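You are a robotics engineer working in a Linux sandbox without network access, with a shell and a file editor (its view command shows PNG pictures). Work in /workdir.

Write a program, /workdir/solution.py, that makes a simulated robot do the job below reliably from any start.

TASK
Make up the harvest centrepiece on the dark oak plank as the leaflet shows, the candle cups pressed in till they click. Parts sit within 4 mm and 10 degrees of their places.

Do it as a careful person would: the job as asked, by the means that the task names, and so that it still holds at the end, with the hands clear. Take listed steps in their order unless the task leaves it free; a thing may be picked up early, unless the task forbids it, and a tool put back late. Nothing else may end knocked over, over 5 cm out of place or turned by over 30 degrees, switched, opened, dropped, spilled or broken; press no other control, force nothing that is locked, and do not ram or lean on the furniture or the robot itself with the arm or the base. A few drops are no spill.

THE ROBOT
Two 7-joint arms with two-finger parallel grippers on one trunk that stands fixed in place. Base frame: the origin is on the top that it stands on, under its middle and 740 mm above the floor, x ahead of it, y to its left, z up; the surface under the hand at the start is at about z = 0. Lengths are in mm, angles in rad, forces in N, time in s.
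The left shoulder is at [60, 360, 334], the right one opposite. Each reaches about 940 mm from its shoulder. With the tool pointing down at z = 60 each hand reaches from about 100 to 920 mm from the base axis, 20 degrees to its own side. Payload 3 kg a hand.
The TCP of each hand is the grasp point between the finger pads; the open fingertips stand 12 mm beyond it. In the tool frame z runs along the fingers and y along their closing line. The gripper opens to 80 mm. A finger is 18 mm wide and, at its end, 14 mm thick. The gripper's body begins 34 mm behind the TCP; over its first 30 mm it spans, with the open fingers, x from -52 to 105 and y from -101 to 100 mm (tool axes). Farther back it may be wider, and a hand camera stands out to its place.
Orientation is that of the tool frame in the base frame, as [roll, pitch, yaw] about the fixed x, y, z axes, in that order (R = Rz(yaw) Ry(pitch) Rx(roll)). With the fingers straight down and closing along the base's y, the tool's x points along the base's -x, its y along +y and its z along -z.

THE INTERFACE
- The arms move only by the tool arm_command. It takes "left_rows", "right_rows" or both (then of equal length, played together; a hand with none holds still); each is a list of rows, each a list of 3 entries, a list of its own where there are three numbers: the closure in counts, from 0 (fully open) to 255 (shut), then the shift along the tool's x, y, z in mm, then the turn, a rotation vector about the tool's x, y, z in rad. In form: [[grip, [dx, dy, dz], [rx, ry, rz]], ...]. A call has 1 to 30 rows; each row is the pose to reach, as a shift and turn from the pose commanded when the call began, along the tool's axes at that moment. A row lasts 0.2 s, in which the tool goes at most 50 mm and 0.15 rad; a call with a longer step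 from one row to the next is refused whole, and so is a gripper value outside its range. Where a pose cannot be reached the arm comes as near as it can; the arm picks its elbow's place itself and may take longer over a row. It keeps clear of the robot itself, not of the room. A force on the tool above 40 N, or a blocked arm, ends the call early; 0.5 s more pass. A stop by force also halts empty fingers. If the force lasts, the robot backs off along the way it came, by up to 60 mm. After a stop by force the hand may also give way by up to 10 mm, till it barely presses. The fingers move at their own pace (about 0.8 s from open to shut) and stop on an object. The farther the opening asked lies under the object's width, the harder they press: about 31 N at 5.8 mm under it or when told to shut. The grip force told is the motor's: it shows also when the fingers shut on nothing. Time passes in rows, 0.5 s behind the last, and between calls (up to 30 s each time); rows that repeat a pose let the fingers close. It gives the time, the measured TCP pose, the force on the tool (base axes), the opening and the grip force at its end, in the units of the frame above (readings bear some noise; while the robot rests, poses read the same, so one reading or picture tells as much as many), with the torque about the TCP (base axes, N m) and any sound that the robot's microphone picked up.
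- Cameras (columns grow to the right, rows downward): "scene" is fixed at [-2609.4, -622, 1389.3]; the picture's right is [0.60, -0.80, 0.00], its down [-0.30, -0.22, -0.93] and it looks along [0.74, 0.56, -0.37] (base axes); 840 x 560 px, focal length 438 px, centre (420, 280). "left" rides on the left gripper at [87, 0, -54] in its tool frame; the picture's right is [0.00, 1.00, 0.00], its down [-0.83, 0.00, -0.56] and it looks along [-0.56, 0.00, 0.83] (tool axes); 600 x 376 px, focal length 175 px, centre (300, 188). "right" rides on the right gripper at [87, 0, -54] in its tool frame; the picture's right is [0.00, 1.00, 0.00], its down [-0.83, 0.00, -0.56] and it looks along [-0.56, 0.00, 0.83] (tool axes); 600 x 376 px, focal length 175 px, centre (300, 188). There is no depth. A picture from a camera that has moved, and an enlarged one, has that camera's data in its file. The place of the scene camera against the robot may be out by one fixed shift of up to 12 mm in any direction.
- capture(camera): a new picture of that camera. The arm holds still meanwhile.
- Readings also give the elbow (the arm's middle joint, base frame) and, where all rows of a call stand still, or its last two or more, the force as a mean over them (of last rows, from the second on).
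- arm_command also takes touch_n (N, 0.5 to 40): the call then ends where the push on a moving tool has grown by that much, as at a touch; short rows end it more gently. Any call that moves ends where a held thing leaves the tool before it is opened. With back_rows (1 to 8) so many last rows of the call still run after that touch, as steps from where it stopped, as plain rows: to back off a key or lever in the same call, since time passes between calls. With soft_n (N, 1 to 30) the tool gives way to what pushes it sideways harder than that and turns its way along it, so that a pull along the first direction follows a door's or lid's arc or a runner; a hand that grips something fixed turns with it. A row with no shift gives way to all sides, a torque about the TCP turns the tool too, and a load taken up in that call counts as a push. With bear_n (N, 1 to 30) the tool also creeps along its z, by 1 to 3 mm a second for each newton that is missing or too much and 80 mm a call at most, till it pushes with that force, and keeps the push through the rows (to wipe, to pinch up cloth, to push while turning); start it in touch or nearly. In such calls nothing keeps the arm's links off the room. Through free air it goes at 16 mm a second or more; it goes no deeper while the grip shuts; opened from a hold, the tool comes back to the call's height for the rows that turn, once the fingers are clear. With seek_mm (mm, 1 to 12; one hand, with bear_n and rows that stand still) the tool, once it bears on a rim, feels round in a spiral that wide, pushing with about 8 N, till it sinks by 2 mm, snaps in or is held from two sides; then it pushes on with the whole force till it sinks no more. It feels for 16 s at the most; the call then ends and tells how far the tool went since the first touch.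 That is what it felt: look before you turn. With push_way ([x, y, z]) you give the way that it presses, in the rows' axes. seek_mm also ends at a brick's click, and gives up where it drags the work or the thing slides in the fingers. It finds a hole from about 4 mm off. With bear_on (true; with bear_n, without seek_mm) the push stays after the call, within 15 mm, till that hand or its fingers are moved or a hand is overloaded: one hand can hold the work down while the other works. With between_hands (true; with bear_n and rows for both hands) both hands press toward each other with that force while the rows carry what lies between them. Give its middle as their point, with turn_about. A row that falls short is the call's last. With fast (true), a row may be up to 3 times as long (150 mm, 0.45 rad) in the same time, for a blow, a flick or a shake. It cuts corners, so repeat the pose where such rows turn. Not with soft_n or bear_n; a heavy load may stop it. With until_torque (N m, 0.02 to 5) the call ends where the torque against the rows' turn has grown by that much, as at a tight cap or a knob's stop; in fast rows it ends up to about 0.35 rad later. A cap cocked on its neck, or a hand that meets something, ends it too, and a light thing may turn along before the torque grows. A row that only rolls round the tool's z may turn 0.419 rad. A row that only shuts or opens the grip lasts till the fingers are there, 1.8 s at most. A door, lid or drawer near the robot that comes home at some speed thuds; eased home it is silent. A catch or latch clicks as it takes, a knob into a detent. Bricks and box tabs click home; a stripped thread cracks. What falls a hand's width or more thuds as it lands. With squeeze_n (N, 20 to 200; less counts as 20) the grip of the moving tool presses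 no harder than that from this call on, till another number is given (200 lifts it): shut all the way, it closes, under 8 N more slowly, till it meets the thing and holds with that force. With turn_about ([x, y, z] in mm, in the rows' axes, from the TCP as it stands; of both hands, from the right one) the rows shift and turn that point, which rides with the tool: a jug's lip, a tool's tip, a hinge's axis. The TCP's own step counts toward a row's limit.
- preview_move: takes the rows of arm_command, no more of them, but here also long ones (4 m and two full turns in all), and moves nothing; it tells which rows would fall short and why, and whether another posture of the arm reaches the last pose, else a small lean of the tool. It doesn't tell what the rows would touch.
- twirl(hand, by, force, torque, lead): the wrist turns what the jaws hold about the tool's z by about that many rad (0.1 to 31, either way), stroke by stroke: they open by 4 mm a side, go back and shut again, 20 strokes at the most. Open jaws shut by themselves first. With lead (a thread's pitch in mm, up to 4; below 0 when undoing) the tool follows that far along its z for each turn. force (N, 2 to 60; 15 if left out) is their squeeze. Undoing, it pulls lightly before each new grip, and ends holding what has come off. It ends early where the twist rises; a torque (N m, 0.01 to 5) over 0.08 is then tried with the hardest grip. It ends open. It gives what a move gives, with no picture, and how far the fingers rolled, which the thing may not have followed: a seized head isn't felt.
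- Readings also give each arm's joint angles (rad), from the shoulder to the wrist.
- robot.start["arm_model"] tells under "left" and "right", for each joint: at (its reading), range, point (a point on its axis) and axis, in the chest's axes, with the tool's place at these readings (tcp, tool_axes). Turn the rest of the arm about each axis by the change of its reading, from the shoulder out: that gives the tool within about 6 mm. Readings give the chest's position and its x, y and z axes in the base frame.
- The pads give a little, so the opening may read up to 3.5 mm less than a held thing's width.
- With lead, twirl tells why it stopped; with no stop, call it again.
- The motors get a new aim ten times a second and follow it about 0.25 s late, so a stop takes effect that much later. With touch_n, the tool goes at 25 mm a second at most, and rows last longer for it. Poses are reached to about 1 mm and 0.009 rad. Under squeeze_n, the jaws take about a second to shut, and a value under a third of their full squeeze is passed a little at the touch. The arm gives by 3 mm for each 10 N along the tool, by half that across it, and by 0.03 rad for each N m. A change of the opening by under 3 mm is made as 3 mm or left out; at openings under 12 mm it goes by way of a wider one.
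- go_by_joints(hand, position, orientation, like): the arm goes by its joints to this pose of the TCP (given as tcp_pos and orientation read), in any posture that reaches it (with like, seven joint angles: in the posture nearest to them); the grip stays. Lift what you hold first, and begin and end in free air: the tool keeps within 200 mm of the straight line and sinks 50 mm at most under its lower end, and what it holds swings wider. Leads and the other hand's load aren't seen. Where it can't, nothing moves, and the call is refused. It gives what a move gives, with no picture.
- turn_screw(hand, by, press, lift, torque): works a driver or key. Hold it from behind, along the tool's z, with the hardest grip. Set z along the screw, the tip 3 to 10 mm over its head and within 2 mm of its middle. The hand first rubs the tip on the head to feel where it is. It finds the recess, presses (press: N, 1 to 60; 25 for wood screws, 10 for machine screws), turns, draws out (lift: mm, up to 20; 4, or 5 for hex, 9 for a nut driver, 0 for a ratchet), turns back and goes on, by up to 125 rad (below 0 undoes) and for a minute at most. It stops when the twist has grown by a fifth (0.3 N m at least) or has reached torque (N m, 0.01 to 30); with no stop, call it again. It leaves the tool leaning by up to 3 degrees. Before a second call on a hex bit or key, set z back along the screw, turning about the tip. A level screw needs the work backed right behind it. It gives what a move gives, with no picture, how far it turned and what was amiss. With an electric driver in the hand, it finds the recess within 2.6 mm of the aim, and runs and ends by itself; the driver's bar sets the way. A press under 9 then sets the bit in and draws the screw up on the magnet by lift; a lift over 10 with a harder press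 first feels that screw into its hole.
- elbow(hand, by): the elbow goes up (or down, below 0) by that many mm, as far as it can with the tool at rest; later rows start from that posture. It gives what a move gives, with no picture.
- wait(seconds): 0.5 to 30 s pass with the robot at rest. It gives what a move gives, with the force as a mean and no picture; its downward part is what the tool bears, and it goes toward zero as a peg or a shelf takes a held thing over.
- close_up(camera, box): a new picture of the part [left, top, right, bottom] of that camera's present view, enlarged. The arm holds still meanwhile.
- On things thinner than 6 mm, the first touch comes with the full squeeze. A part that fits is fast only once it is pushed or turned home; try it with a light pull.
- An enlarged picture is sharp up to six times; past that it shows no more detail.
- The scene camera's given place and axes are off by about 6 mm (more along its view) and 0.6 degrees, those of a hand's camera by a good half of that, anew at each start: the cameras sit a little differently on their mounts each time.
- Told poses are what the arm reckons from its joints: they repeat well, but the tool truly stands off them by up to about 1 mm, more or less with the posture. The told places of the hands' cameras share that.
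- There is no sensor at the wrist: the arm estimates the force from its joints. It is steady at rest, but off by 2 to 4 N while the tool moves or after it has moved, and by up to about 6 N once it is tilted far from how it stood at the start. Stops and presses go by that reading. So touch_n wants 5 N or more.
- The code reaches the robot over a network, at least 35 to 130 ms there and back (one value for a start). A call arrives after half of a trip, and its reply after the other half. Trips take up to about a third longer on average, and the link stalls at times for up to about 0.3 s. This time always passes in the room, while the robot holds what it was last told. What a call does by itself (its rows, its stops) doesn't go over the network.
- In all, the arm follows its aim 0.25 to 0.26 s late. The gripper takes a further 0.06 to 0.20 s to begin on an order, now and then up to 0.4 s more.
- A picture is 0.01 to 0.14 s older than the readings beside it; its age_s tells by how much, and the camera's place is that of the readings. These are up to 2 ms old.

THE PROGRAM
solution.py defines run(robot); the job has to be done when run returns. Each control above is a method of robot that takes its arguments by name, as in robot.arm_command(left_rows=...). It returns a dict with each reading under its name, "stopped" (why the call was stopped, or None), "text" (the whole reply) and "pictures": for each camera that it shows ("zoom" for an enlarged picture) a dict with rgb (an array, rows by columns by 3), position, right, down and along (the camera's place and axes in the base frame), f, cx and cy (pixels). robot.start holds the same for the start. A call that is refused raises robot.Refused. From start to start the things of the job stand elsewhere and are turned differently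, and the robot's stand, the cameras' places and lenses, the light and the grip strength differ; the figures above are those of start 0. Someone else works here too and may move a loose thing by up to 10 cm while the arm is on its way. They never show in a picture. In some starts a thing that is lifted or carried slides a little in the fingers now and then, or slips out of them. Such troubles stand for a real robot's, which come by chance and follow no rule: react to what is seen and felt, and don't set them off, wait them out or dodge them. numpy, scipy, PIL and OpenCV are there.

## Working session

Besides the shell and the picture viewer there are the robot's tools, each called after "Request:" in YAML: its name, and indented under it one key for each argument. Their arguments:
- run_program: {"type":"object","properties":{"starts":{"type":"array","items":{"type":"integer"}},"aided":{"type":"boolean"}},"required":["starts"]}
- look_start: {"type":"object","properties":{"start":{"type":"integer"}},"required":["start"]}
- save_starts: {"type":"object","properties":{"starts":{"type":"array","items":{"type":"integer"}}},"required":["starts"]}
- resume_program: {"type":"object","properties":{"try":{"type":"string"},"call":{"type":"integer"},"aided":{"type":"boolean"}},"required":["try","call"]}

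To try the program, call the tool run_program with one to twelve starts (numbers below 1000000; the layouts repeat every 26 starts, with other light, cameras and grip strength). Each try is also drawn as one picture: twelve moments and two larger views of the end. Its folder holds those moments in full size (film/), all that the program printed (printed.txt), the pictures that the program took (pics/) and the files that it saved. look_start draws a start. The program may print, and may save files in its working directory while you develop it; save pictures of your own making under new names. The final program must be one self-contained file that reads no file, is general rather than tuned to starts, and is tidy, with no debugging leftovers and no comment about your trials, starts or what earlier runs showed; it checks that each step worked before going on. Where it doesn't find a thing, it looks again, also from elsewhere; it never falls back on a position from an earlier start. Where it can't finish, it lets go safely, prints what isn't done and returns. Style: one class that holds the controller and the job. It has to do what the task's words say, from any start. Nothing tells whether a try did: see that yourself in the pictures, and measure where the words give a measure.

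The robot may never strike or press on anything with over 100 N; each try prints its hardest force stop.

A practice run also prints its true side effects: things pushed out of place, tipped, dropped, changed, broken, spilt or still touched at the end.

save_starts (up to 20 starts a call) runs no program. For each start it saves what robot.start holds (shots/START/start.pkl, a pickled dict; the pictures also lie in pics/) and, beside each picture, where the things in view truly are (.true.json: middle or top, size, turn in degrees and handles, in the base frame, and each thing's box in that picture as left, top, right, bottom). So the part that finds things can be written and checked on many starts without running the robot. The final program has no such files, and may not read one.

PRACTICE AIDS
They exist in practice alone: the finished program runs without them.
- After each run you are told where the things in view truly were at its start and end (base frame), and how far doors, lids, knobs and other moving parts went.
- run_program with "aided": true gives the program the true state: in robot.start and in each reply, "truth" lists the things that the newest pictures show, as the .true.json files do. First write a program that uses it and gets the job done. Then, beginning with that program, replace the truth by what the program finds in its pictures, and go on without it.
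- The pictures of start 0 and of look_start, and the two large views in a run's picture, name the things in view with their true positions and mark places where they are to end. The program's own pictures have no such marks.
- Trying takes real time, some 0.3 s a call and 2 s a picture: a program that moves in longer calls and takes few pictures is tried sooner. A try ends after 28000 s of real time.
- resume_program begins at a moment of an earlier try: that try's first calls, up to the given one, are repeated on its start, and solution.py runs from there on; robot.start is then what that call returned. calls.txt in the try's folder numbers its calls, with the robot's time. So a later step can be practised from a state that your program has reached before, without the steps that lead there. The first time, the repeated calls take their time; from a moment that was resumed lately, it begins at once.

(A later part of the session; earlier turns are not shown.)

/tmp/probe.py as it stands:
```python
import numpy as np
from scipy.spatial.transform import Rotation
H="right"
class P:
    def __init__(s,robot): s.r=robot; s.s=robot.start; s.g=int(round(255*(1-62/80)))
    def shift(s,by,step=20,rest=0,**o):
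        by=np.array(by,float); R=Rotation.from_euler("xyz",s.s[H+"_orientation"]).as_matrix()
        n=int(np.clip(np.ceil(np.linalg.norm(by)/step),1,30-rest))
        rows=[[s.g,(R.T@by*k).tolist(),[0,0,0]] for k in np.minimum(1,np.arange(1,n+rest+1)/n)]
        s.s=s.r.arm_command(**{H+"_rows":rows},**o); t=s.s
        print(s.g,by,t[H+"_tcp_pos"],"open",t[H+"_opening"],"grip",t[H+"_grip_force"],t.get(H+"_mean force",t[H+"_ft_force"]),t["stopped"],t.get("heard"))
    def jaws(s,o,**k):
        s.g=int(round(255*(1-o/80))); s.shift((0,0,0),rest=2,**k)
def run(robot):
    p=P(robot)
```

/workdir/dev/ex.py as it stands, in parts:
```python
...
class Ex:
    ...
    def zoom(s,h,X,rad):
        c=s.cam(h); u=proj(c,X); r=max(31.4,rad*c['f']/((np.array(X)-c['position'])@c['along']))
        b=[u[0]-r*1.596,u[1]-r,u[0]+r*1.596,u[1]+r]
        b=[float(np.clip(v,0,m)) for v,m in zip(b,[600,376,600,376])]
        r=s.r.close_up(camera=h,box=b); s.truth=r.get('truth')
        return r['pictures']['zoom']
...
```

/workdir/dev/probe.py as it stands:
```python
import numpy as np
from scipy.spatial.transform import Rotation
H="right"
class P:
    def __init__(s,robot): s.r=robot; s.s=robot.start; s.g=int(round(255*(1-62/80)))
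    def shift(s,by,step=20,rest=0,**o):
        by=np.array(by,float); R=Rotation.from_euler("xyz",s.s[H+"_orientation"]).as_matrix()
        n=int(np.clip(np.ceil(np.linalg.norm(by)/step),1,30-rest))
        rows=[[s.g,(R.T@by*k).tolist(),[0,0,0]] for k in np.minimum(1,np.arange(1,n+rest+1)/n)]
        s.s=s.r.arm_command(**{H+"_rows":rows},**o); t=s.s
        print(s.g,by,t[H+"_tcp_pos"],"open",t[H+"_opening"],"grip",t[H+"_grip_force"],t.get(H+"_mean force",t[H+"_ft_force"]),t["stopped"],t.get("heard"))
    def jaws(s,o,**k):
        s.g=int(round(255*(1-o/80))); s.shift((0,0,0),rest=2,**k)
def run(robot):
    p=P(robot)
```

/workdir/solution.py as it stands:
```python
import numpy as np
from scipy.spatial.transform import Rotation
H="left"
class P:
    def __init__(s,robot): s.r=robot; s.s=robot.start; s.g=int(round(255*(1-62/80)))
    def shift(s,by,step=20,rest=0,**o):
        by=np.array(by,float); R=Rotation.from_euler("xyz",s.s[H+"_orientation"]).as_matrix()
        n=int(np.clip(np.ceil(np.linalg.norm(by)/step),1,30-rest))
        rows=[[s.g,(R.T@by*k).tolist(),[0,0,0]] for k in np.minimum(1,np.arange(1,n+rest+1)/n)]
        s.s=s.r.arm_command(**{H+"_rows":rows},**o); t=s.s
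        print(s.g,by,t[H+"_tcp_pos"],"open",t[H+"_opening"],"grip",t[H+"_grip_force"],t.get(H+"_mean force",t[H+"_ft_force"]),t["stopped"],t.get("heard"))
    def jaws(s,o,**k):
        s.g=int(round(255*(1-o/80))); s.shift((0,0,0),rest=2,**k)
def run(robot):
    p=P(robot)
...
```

```bash
cd /workdir && cat > dev/mkprobe.sh <<'EOF'
# mkprobe.sh HAND  (body on stdin)
sed "s/^H=\"right\"/H=\"$1\"/" /workdir/dev/probe.py > /workdir/solution.py
cat >> /workdir/solution.py <<'PY'
    def T(name="green"):
        r=robot.close_up(camera=H,box=[180,190,420,340]); t=r.get("truth"); t=t["things"] if isinstance(t,dict) else t
        print([(x["centre"],x["yaw"],x["tilt"],x["size"]) for x in t if name in x["name"]])
PY
cat >> /workdir/solution.py
EOF
sh dev/mkprobe.sh left <<'EOF'
    T(); p.g=136; p.shift((0,0,0),rest=3); T()
EOF
```

```text
(no output)
```

Request:
resume_program:
  try: "057_start96"
  call: 916
  aided: true

```text
start 96: the program ran to its end; ended at 1729 s after 3 calls; force stops 0; side effects: cp green broken; cp green is still touched; picture: runs/060_start96/film.png
truly, at the start (base frame, mm): oak plank middle [321.0, 130.0, 23.0], turned -86.0 degrees; short candle middle [381.0, 476.0, 63.0], turned -87.0 degrees; tall candle middle [377.0, 551.0, 83.0], turned -87.0 degrees; short candle middle [384.0, 401.0, 63.0], turned -87.0 degrees; white gourd middle [367.0, -402.0, 30.0], turned -122.0 degrees; orange gourd middle [229.0, -144.0, 18.0], turned -119.0 degrees; green gourd middle [209.0, -95.0, 22.0], turned -74.0 degrees; striped gourd middle [436.0, -42.0, 31.0], turned -106.0 degrees; heather posy middle [418.0, -111.0, 14.0], turned -112.0 degrees; heather posy middle [84.0, -137.0, 14.0], turned -141.0 degrees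; candle cup middle [460.0, 388.0, 21.0], turned -176.0 degrees; candle cup middle [218.0, 358.0, 21.0], turned 106.0 degrees; candle cup middle [444.0, 119.0, 21.0], turned 29.0 degrees; centrepiece leaflet middle [642.0, 94.0, 133.0], turned -94.0 degrees; candle block middle [346.0, 475.0, 17.0], turned -87.0 degrees; gourd block middle [325.0, -235.0, 17.0], turned -90.0 degrees
truly, at the end (base frame, mm): oak plank middle [320.0, 130.0, 23.0], turned -86.0 degrees; short candle middle [358.0, 2.0, 106.0], turned 170.0 degrees; tall candle middle [348.0, 132.0, 127.0], turned -150.0 degrees; short candle middle [340.0, 261.0, 107.0], turned -28.0 degrees; white gourd middle [283.0, 253.0, 53.0], turned 139.0 degrees; orange gourd middle [288.0, 170.0, 51.0], turned 95.0 degrees; green gourd middle [210.0, -98.0, 23.0], turned 166.0 degrees; striped gourd middle [436.0, -42.0, 31.0], turned -106.0 degrees; heather posy middle [344.0, 196.0, 81.0], turned -41.0 degrees; heather posy middle [349.0, 64.0, 81.0], turned -107.0 degrees; candle cup middle [357.0, 2.0, 50.0], turned -154.0 degrees; candle cup middle [340.0, 262.0, 51.0], turned 36.0 degrees; candle cup middle [348.0, 132.0, 51.0], turned 164.0 degrees; gourd block middle [325.0, -235.0, 17.0], turned -90.0 degrees
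[([211.0, -98.0, 23.0], 169.0, 91, [45.0, 47.0, 69.0])]
136 [0. 0. 0.] [210.9, -106.9, 24.6] open 39.6 grip 13.5 [1.46, 2.22, -0.63] None None
[([210.0, -98.0, 23.0], 166.0, 91, [45.0, 47.0, 69.0])]
```

```bash
cd /workdir && python3 -c "
import cv2,glob,numpy as np
d=sorted(glob.glob('runs/*'))[-1]; fs=sorted(glob.glob(d+'/pics/*zoom.png')); print(fs)
cv2.imwrite('v/b.png',np.hstack([cv2.imread(f) for f in fs]))"
```

```text
['runs/060_start96/pics/981_zoom.png', 'runs/060_start96/pics/983_zoom.png']
```

View /workdir/v/b.png

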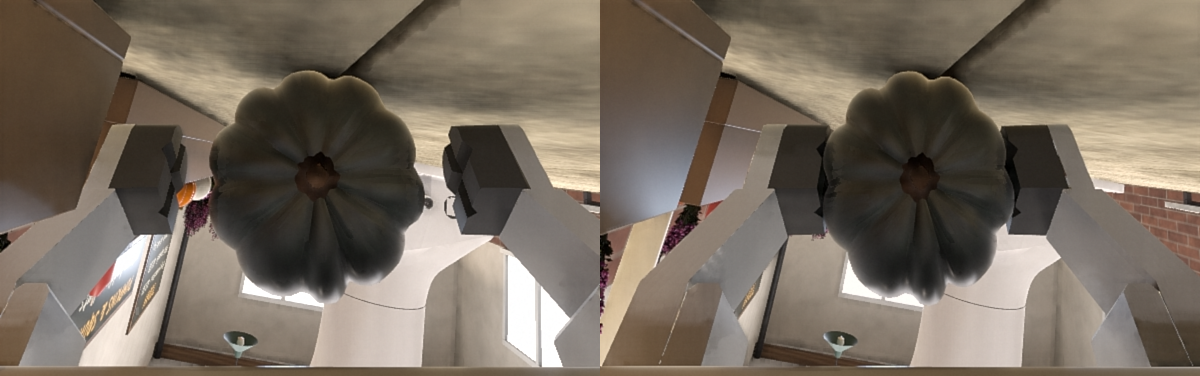

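```bash
cd /workdir && cat dev/mkprobe.sh && cat solution.py | head -80 && grep -n "def pinch" -A25 src/35_grasp.py && grep -n "def close_on" -A60 src/40_motion.py
```

```text
# mkprobe.sh HAND  (body on stdin)
sed "s/^H=\"right\"/H=\"$1\"/" /workdir/dev/probe.py > /workdir/solution.py
cat >> /workdir/solution.py <<'PY'
    def T(name="green"):
        r=robot.close_up(camera=H,box=[180,190,420,340]); t=r.get("truth"); t=t["things"] if isinstance(t,dict) else t
        print([(x["centre"],x["yaw"],x["tilt"],x["size"]) for x in t if name in x["name"]])
PY
cat >> /workdir/solution.py
import numpy as np
from scipy.spatial.transform import Rotation
H="left"
class P:
    def __init__(s,robot): s.r=robot; s.s=robot.start; s.g=int(round(255*(1-62/80)))
    def shift(s,by,step=20,rest=0,**o):
        by=np.array(by,float); R=Rotation.from_euler("xyz",s.s[H+"_orientation"]).as_matrix()
        n=int(np.clip(np.ceil(np.linalg.norm(by)/step),1,30-rest))
        rows=[[s.g,(R.T@by*k).tolist(),[0,0,0]] for k in np.minimum(1,np.arange(1,n+rest+1)/n)]
        s.s=s.r.arm_command(**{H+"_rows":rows},**o); t=s.s
        print(s.g,by,t[H+"_tcp_pos"],"open",t[H+"_opening"],"grip",t[H+"_grip_force"],t.get(H+"_mean force",t[H+"_ft_force"]),t["stopped"],t.get("heard"))
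    def jaws(s,o,**k):
        s.g=int(round(255*(1-o/80))); s.shift((0,0,0),rest=2,**k)
def run(robot):
    p=P(robot)
    def T(name="green"):
        r=robot.close_up(camera=H,box=[180,190,420,340]); t=r.get("truth"); t=t["things"] if isinstance(t,dict) else t
        print([(x["centre"],x["yaw"],x["tilt"],x["size"]) for x in t if name in x["name"]])
    T(); p.g=136; p.shift((0,0,0),rest=3); T()
11:def pinch(hold):
12-    """The opening to ask of the fingers: shut, but on a gourd only so far that it keeps no dent if it gives way."""
13-    if hold.sort.family != "gourd":
14-        return 0
15-    return 0.85 * min(np.ptp(part_points(hold.sort, hold.tip, hold.axis)[hold.sort.spans[1], 1]), hold.width)
16-
17-
18-def holds(sort, grip):
19-    """Poses of a part in the tool's frame for one way to hold it, each with a cost."""
20-    width, heights, skews = grip
21-    found = []
22-    for height, back, pitch, skew in itertools.product(heights, (0, 3, 6, 8.5), range(-176, 177, 8), skews):
23-        R = rot(0, np.radians(skew)) @ tool_axes(0, pitch)
24-        p = height * Z - back * R[:, 2]
25-        hold = seen_from(upright(sort, (0, 0, 0)), p, R)
26-        solids = part_solids(hold)
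27-        firm = [body for body, (colour, _) in zip(solids, sort.pieces) if colour != "heather"]
28-        if clearance(PALM, solids) > 4 and clearance(finger_balls(width + 4), firm) > 1:
29-            hold.width = width
30-            hold.cost = (back / 8) ** 2 + (skew / 22) ** 2 + max(p[2] + 3 - sort.length, 3 - p[2], 0) / 1.5
31-            found.append(hold)
32-    return found
33-
34-
35-def way_out(R, sideways):
36-    """The direction in which open fingers leave what lies between them: the steepest, or along the fingers."""
92:    def close_on(self, hand, hold):
93-        self.set_jaws(hand, pinch(hold), rest=3)
94-        self.tighten(hand)
95-
96-    def tighten(self, hand):
97-        if self.squeeze(hand) < 9:
98-            self.set_jaws(hand, self.opening(hand) - 5, rest=3)
99-
100-    def check_hold(self, hand):
101-        hold = self.held[hand]
102-        if hold:
103-            self.tighten(hand)
104-        if hold and (self.squeeze(hand) < 4 or self.opening(hand) < 0.4 * hold.width):
105-            self.held[hand] = None
106-            raise Setback(f"the {hold.sort.name} is not in the fingers")
107-
108-    # ------------------------------------------------------------ keeping clear
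109-
110-    def parts(self):
111-        return self.loose + list(self.placed.values())
112-
113-    def obstacles(self, without=None):
114-        wall = solid((self.extent[2] + 490, 0, 0), (500, 3000, 3000))
115-        solids = [BENCH, wall, *MAST, *PLINTHS]
116-        solids += [board_solid(name, place) for name, place in self.boards.items()]
117-        if self.leaflet is not None:
118-            solids += leaflet_solids(self.leaflet)
119-        return solids + [body for part in self.parts() if part is not without for body in part_solids(part)]
120-
121-    def tool_balls(self, hand):
122-        balls = [PALM, finger_balls(self.opening(hand))[::3]]
123-        if self.held[hand]:
124-            balls.append(part_balls(self.held[hand]))
125-        return np.vstack(balls)
126-
127-    def arm_balls(self, hand, laden=True):
128-        q = self.joints(hand)
129-        tool = self.tool_balls(hand) if laden else np.vstack([PALM, finger_balls(self.opening(hand)) + (0, 0, 0, 1.5)])
130-        return np.vstack([link_balls(hand, q), carried(tool, *self.pose(hand))])
131-
132-    def room(self, hand, q, solids, other, with_tool=True):
133-        """The least gap that postures leave to the things; the robot guards itself, so less will do there."""
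134-        links, other = link_balls(hand, q), other[other[:, 3] > 7]
135-        trunk, arm = links[..., :9, :], links[..., 6:, :]
136-        tool = carried(self.tool_balls(hand), *joint_frames(hand, q)[-1])
137-        guarded = np.minimum.reduce([
138-            clearance(tool, KEEP_OUT), gap_between(links[..., 3:, :], other) - 32, gap_between(tool, other[2:]) - 20,
139-            gap_between(links[..., 19:, :], trunk) - 30, gap_between(tool, trunk[..., 2:, :]) - 20,
140-            gap_between(tool, links[..., 15:19, :]) + 15])
141-        return np.minimum.reduce([
142-            clearance(arm, solids), clearance(tool, solids if with_tool else []), 1.5 * guarded + 4,
143-            clearance(links[..., 6:15, :], MAST, 90) - 28, clearance(tool, MAST) - 5,
144-            300 * (q[..., 1] + 1.05), 860 - links[..., 2].max(-1)])
145-
146-    def best_posture(self, hand, p, R, onward=(), need=25.0, solids=None):
147-        """An easy posture for a tool pose in free air, from which these straight moves can go onward; else None."""
148-        q = postures(hand, p, R)
149-        solids, other = solids or self.obstacles(), self.arm_balls(OTHER[hand])
150-        failures = sum(norm(p - at) < 40 and norm(R - axes) < 0.5 for at, axes in self.failed[hand])
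151-        cost = awkwardness(q) + 0.2 * norm(q - self.joints(hand), axis=1) + 4 * failures
152-        order = np.argsort(cost)[:60:1 + min(len(q) // 20, 3)]
```

```bash
cd /workdir && sed -n 1,92p src/40_motion.py && cat src/20_things.py && sed -n 1,12p src/35_grasp.py
```

```text
# ---------------------------------------------------------------- the controller and the job

MOST_GOES = 20  # at one part
MOST_SETTINGS = 5  # of a posy that leans


class Setback(Exception):
    """A step that did not work out."""


class Centrepiece:
    def __init__(self, robot):
        self.robot = robot
        self.state = robot.start
        self.random = np.random.default_rng(0)
        self.grip = {hand: 0 for hand in HANDS}
        self.held = {hand: None for hand in HANDS}
        self.mount = {hand: np.zeros(6) for hand in HANDS}
        self.failed = {hand: [] for hand in HANDS}
        self.tint = {}
        self.boards = {}
        self.leaflet = None
        self.extent = (-1000.0, 1000.0, 720.0)
        self.in_doubt = True
        self.clicked = False
        self.slid_from = []
        self.loose = []
        self.placed = {}
        self.settings = Counter()
        self.vain_looks = []
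        self.stopovers = []

    # ------------------------------------------------------------ readings and plain moves

    def pose(self, hand):
        return (np.array(self.state[hand + "_tcp_pos"], float),
                Rotation.from_euler("xyz", self.state[hand + "_orientation"]).as_matrix())

    def joints(self, hand):
        return np.array(self.state[hand + "_joint angles"], float)

    def opening(self, hand):
        return self.state[hand + "_opening"]

    def squeeze(self, hand):
        return self.state[hand + "_grip_force"]

    def force(self, hand):
        return np.array(self.state.get(hand + "_mean force", self.state[hand + "_ft_force"]), float)

    def shift(self, hand, by, step=20.0, rest=0, spin=np.zeros(3), **options):
        """Move the tool in a straight line; tell whether it went all the way."""
        p, R = self.pose(hand)
        count = int(np.clip(np.ceil(max(norm(by) / step, norm(spin) / 0.05)), 1, 30 - rest))
        rows = [[self.grip[hand], (R.T @ by * share).tolist(), (R.T @ spin * share).tolist()]
                for share in np.minimum(1, np.arange(1, count + rest + 1) / count)]
        self.state = self.robot.arm_command(**{hand + "_rows": rows}, **options)
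        self.clicked |= "snap" in str(self.state.get("heard"))
        if self.state["stopped"] or "heard" in self.state: dbg("  shift", hand, by, self.state["stopped"], self.state.get("heard"), self.force(hand))  #DBG
        if not self.state["stopped"] and norm(self.pose(hand)[0] - p - by) > 4 and norm(by) > 12: T = carried(self.tool_balls(hand), *self.pose(hand)); dbg("SHORT", hand, by, self.pose(hand)[0] - p - by, "own", gap_between(T, link_balls(hand, self.joints(hand))[:9]), "other", gap_between(T, self.arm_balls(OTHER[hand])), gap_between(link_balls(hand, self.joints(hand))[6:], self.arm_balls(OTHER[hand])), "plinth", float(clearance(T, PLINTHS)), "mast", float(clearance(T, MAST)), "joint", joint_room(self.joints(hand)).min())  #DBG
        return not self.state["stopped"] and norm(self.pose(hand)[0] - p - by) < 3

    def feel_to(self, hand, p, step):
        """Move the tool to a point, but not past a touch that recurs at one place; tell whether it got there."""
        for _ in range(4):
            before = self.pose(hand)[0]
            if self.shift(hand, p - before, step=step, touch_n=7):
                break
            self.check_hold(hand)
            if norm(self.pose(hand)[0] - before) < 2:
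                break
            step = min(step, 1.5)
        return norm(self.pose(hand)[0] - p) < 3

    def home_in(self, hand, p, R, within=0.45):
        """Correct the tool's pose till its reading agrees with the one wanted."""
        for _ in range(6):
            at, axes = self.pose(hand)
            spin = Rotation.from_matrix(R @ axes.T).as_rotvec()
            spin *= norm(spin) > within / 50
            if norm(p - at) < within and not spin.any():
                break
            self.shift(hand, (p - at) * (1 if norm(p - at) > 1.5 else 0.6), step=8, rest=1, spin=spin)
            if self.state["stopped"]:
                return False
        return norm(self.pose(hand)[0] - p) < within + 1.5

    def set_jaws(self, hand, opening, rest=0, **options):
        self.grip[hand] = int(round(255 * (1 - np.clip(opening / 80, 0, 1))))
        self.shift(hand, np.zeros(3), rest=rest, **options)

    def close_on(self, hand, hold):
# ---------------------------------------------------------------- the kit

BOARDS = {"plank": (340, 120, 45), "gourd block": (224, 144, 34), "candle block": (216, 130, 34)}
HOLES = np.array([(x, 28, 45) for x in (-130, -65, 0, 65, 130)] + [(x, -30, 45) for x in (-125, -41.67, 41.67, 125)])
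HOLE_RADII = (6.1, 6.8, 6.1, 6.8, 6.1, 3.2, 3.2, 3.2, 3.2)
PLANK_LEEWAY = 37  # how far the plank may be slid to make room at a hole
PLANK_SPREAD = 95  # how far from its middle the plank's weight bears, on average
CANDLE_SOCKETS = np.array([(x, 35, 8) for x in (-75, 0, 75)])
LEAFLET_LEAN = 0.47
LEAFLET_CORNERS = [(x, y, z) for x, z in ((0, 0), (134, 265), (193, 0)) for y in (-210, 210)]


def sort_of_part(name, pieces, middle, grips, mouth, seat):
    """A turned shape, measured up its axis from the tip that goes into the plank.

    pieces: (colour, [(height, radius), ...]), each convex, in their order from the tip
    middle: the height of the bulk
    grips: (width, heights, skews in degrees) of the ways to hold it, the proper way first
    mouth, seat: the tip's level above the bench where it enters and where it is home
    """
    spin = np.linspace(0, 2 * np.pi, 20, endpoint=False)
    hulls = [np.array([(r * np.cos(a), r * np.sin(a), s) for s, r in profile for a in spin]) for _, profile in pieces]
    ends = np.cumsum([0] + [len(hull) for hull in hulls])
    return SimpleNamespace(name=name, family=name.split()[-1], pieces=pieces, middle=middle, grips=grips,
                           mouth=mouth, seat=seat, length=pieces[-1][1][-1][0], points=np.vstack(hulls),
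                           spans=[slice(a, b) for a, b in zip(ends, ends[1:])])


def gourd(colour, radius, top, length, fullness):
    middle, half = (22 + top) / 2, (top - 22) / 2
    body = [(middle + half * k, radius * (0.3 + 0.7 * (1 - abs(k) ** fullness) ** (1 / fullness)))
            for k in np.sin(np.linspace(-np.pi / 2, np.pi / 2, 9))]
    pieces = [("pick", [(0, 1.2), (4.5, 2.75), (22, 2.75)]), (colour, body), ("stalk", [(top, 3.2), (length, 2.0)])]
    grips = [(2 * radius, [middle], [0]), (2 * radius, [middle], [20, -20, 38, -38])]
    return sort_of_part(colour + " gourd", pieces, middle, grips, 45, 23)


def candle(name, colour, length):
    pieces = [(colour, [(0, 8.5), (3, 10.5), (length - 13, 10.5), (length - 1, 4)])]
    grips = [(21, [length - 28, length - 42], [0]), (21, np.linspace(20, length - 56, 4), [0])]
    return sort_of_part(name, pieces, length / 2, grips, 71, 51)


CUP = sort_of_part("candle cup", [("brass", [(0, 4.7), (2, 5.8), (16, 5.8)]),
                                  ("brass", [(16, 19), (18, 21), (19.5, 21)]),
                                  ("brass", [(19.5, 14), (42, 14.4)])],
                   28, [(28, [33, 35, 37], [0]), (28, [39], [0]), (11.6, [3, 6], [0])], 45, 29)
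POSY = sort_of_part("heather posy", [("tube", [(0, 3), (5, 6.2), (48, 6.2)]), ("tube", [(48, 7.5), (55, 7.5)]),
                                     ("heather", [(55, 5), (85, 13), (110, 15), (122, 12)])],
                    28, [(15, [40, 48], [0]), (12.4, [14, 22, 30], [0])], 45, 20.5)
TALL, SHORT = candle("tall candle", "cream", 150), candle("short candle", "red", 110)
GOURDS = [gourd("white", 23, 49.5, 60, 2.2), gourd("orange", 23.3, 47, 57, 2.2),
          gourd("green", 22, 62, 69, 2.2), gourd("striped", 23, 54, 62, 2.2)]

# The leaflet's steps: which sort of part goes to which of the plank's holes.
STEPS = [[(CUP, 0), (CUP, 2), (CUP, 4)], [(POSY, 1), (POSY, 3)], [(TALL, 2), (SHORT, 0), (SHORT, 4)],
         list(zip(GOURDS, (5, 6, 7, 8)))]


def middle_of(part):
    return part.tip + part.sort.middle * part.axis


def socket_level(part):
    """The level below which a part is hidden: a candle stands in its block, a posy only in the plank."""
    levels = {"candle": BOARDS["candle block"][2], "posy": BOARDS["plank"][2]}
    return levels.get(part.sort.family, -np.inf) if part.axis[2] > 0.95 else -np.inf


def moved(part, p, R):
    """A part given in a frame, in the base frame."""
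    return SimpleNamespace(sort=part.sort, tip=p + R @ part.tip, axis=R @ part.axis)


def seen_from(part, p, R):
    return moved(part, -R.T @ p, R.T)


def part_points(sort, tip, axis):
    return sort.points @ frame_along(axis).T + tip


def part_solids(part):
    solids = []
    for _, profile in part.sort.pieces:
        low, high, radius = profile[0][0], profile[-1][0], max(r for _, r in profile)
        half = (radius, (high - low) / 2)
        solids.append(solid(part.tip + part.axis * (low + high) / 2, half, frame_along(part.axis),
                            0.85 * min(half) * (len(profile) > 4)))
    return solids


def part_balls(part):
    heights, radii = np.array([ring for _, profile in part.sort.pieces for ring in profile]).T
    along = np.arange(4, part.sort.length, 14)
    return np.column_stack([part.tip + np.outer(along, part.axis), np.interp(along, heights, radii) + 1])


def on_board(place, points):
    return np.asarray(points, float) @ rot(2, place[2]).T + (place[0], place[1], 0)


def board_solid(name, place):
    half = np.array(BOARDS[name]) / 2
    return solid((place[0], place[1], half[2]), half, rot(2, place[2]))


def leaflet_solids(place):
    axes = rot(2, place[2]) @ rot(1, LEAFLET_LEAN)
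    return [solid(on_board(place, (0, 0, 0)) + axes @ (10, 0, 148), (12, 213, 150), axes),
            solid(on_board(place, (160, 0, 130)), (40, 213, 130), rot(2, place[2]))]


def corners(box):
    half = box.half[[0, -2, -1]] + box.rounding
    return box.centre + (np.array(list(itertools.product((-1, 1), repeat=3))) * half) @ box.axes.T


# ---------------------------------------------------------------- ways to hold and to push

RUN_UP = 12  # mm of free travel before a push
SWIVELS = (0, 0.4, -0.4, 0.7, -0.7, 0.95, -0.95)  # closing fingers turn a slender part square to their pads


def upright(sort, tip):
    return SimpleNamespace(sort=sort, tip=np.asarray(tip, float), axis=Z)


def pinch(hold):
    """The opening to ask of the fingers: shut, but on a gourd only so far that it keeps no dent if it gives way."""
```

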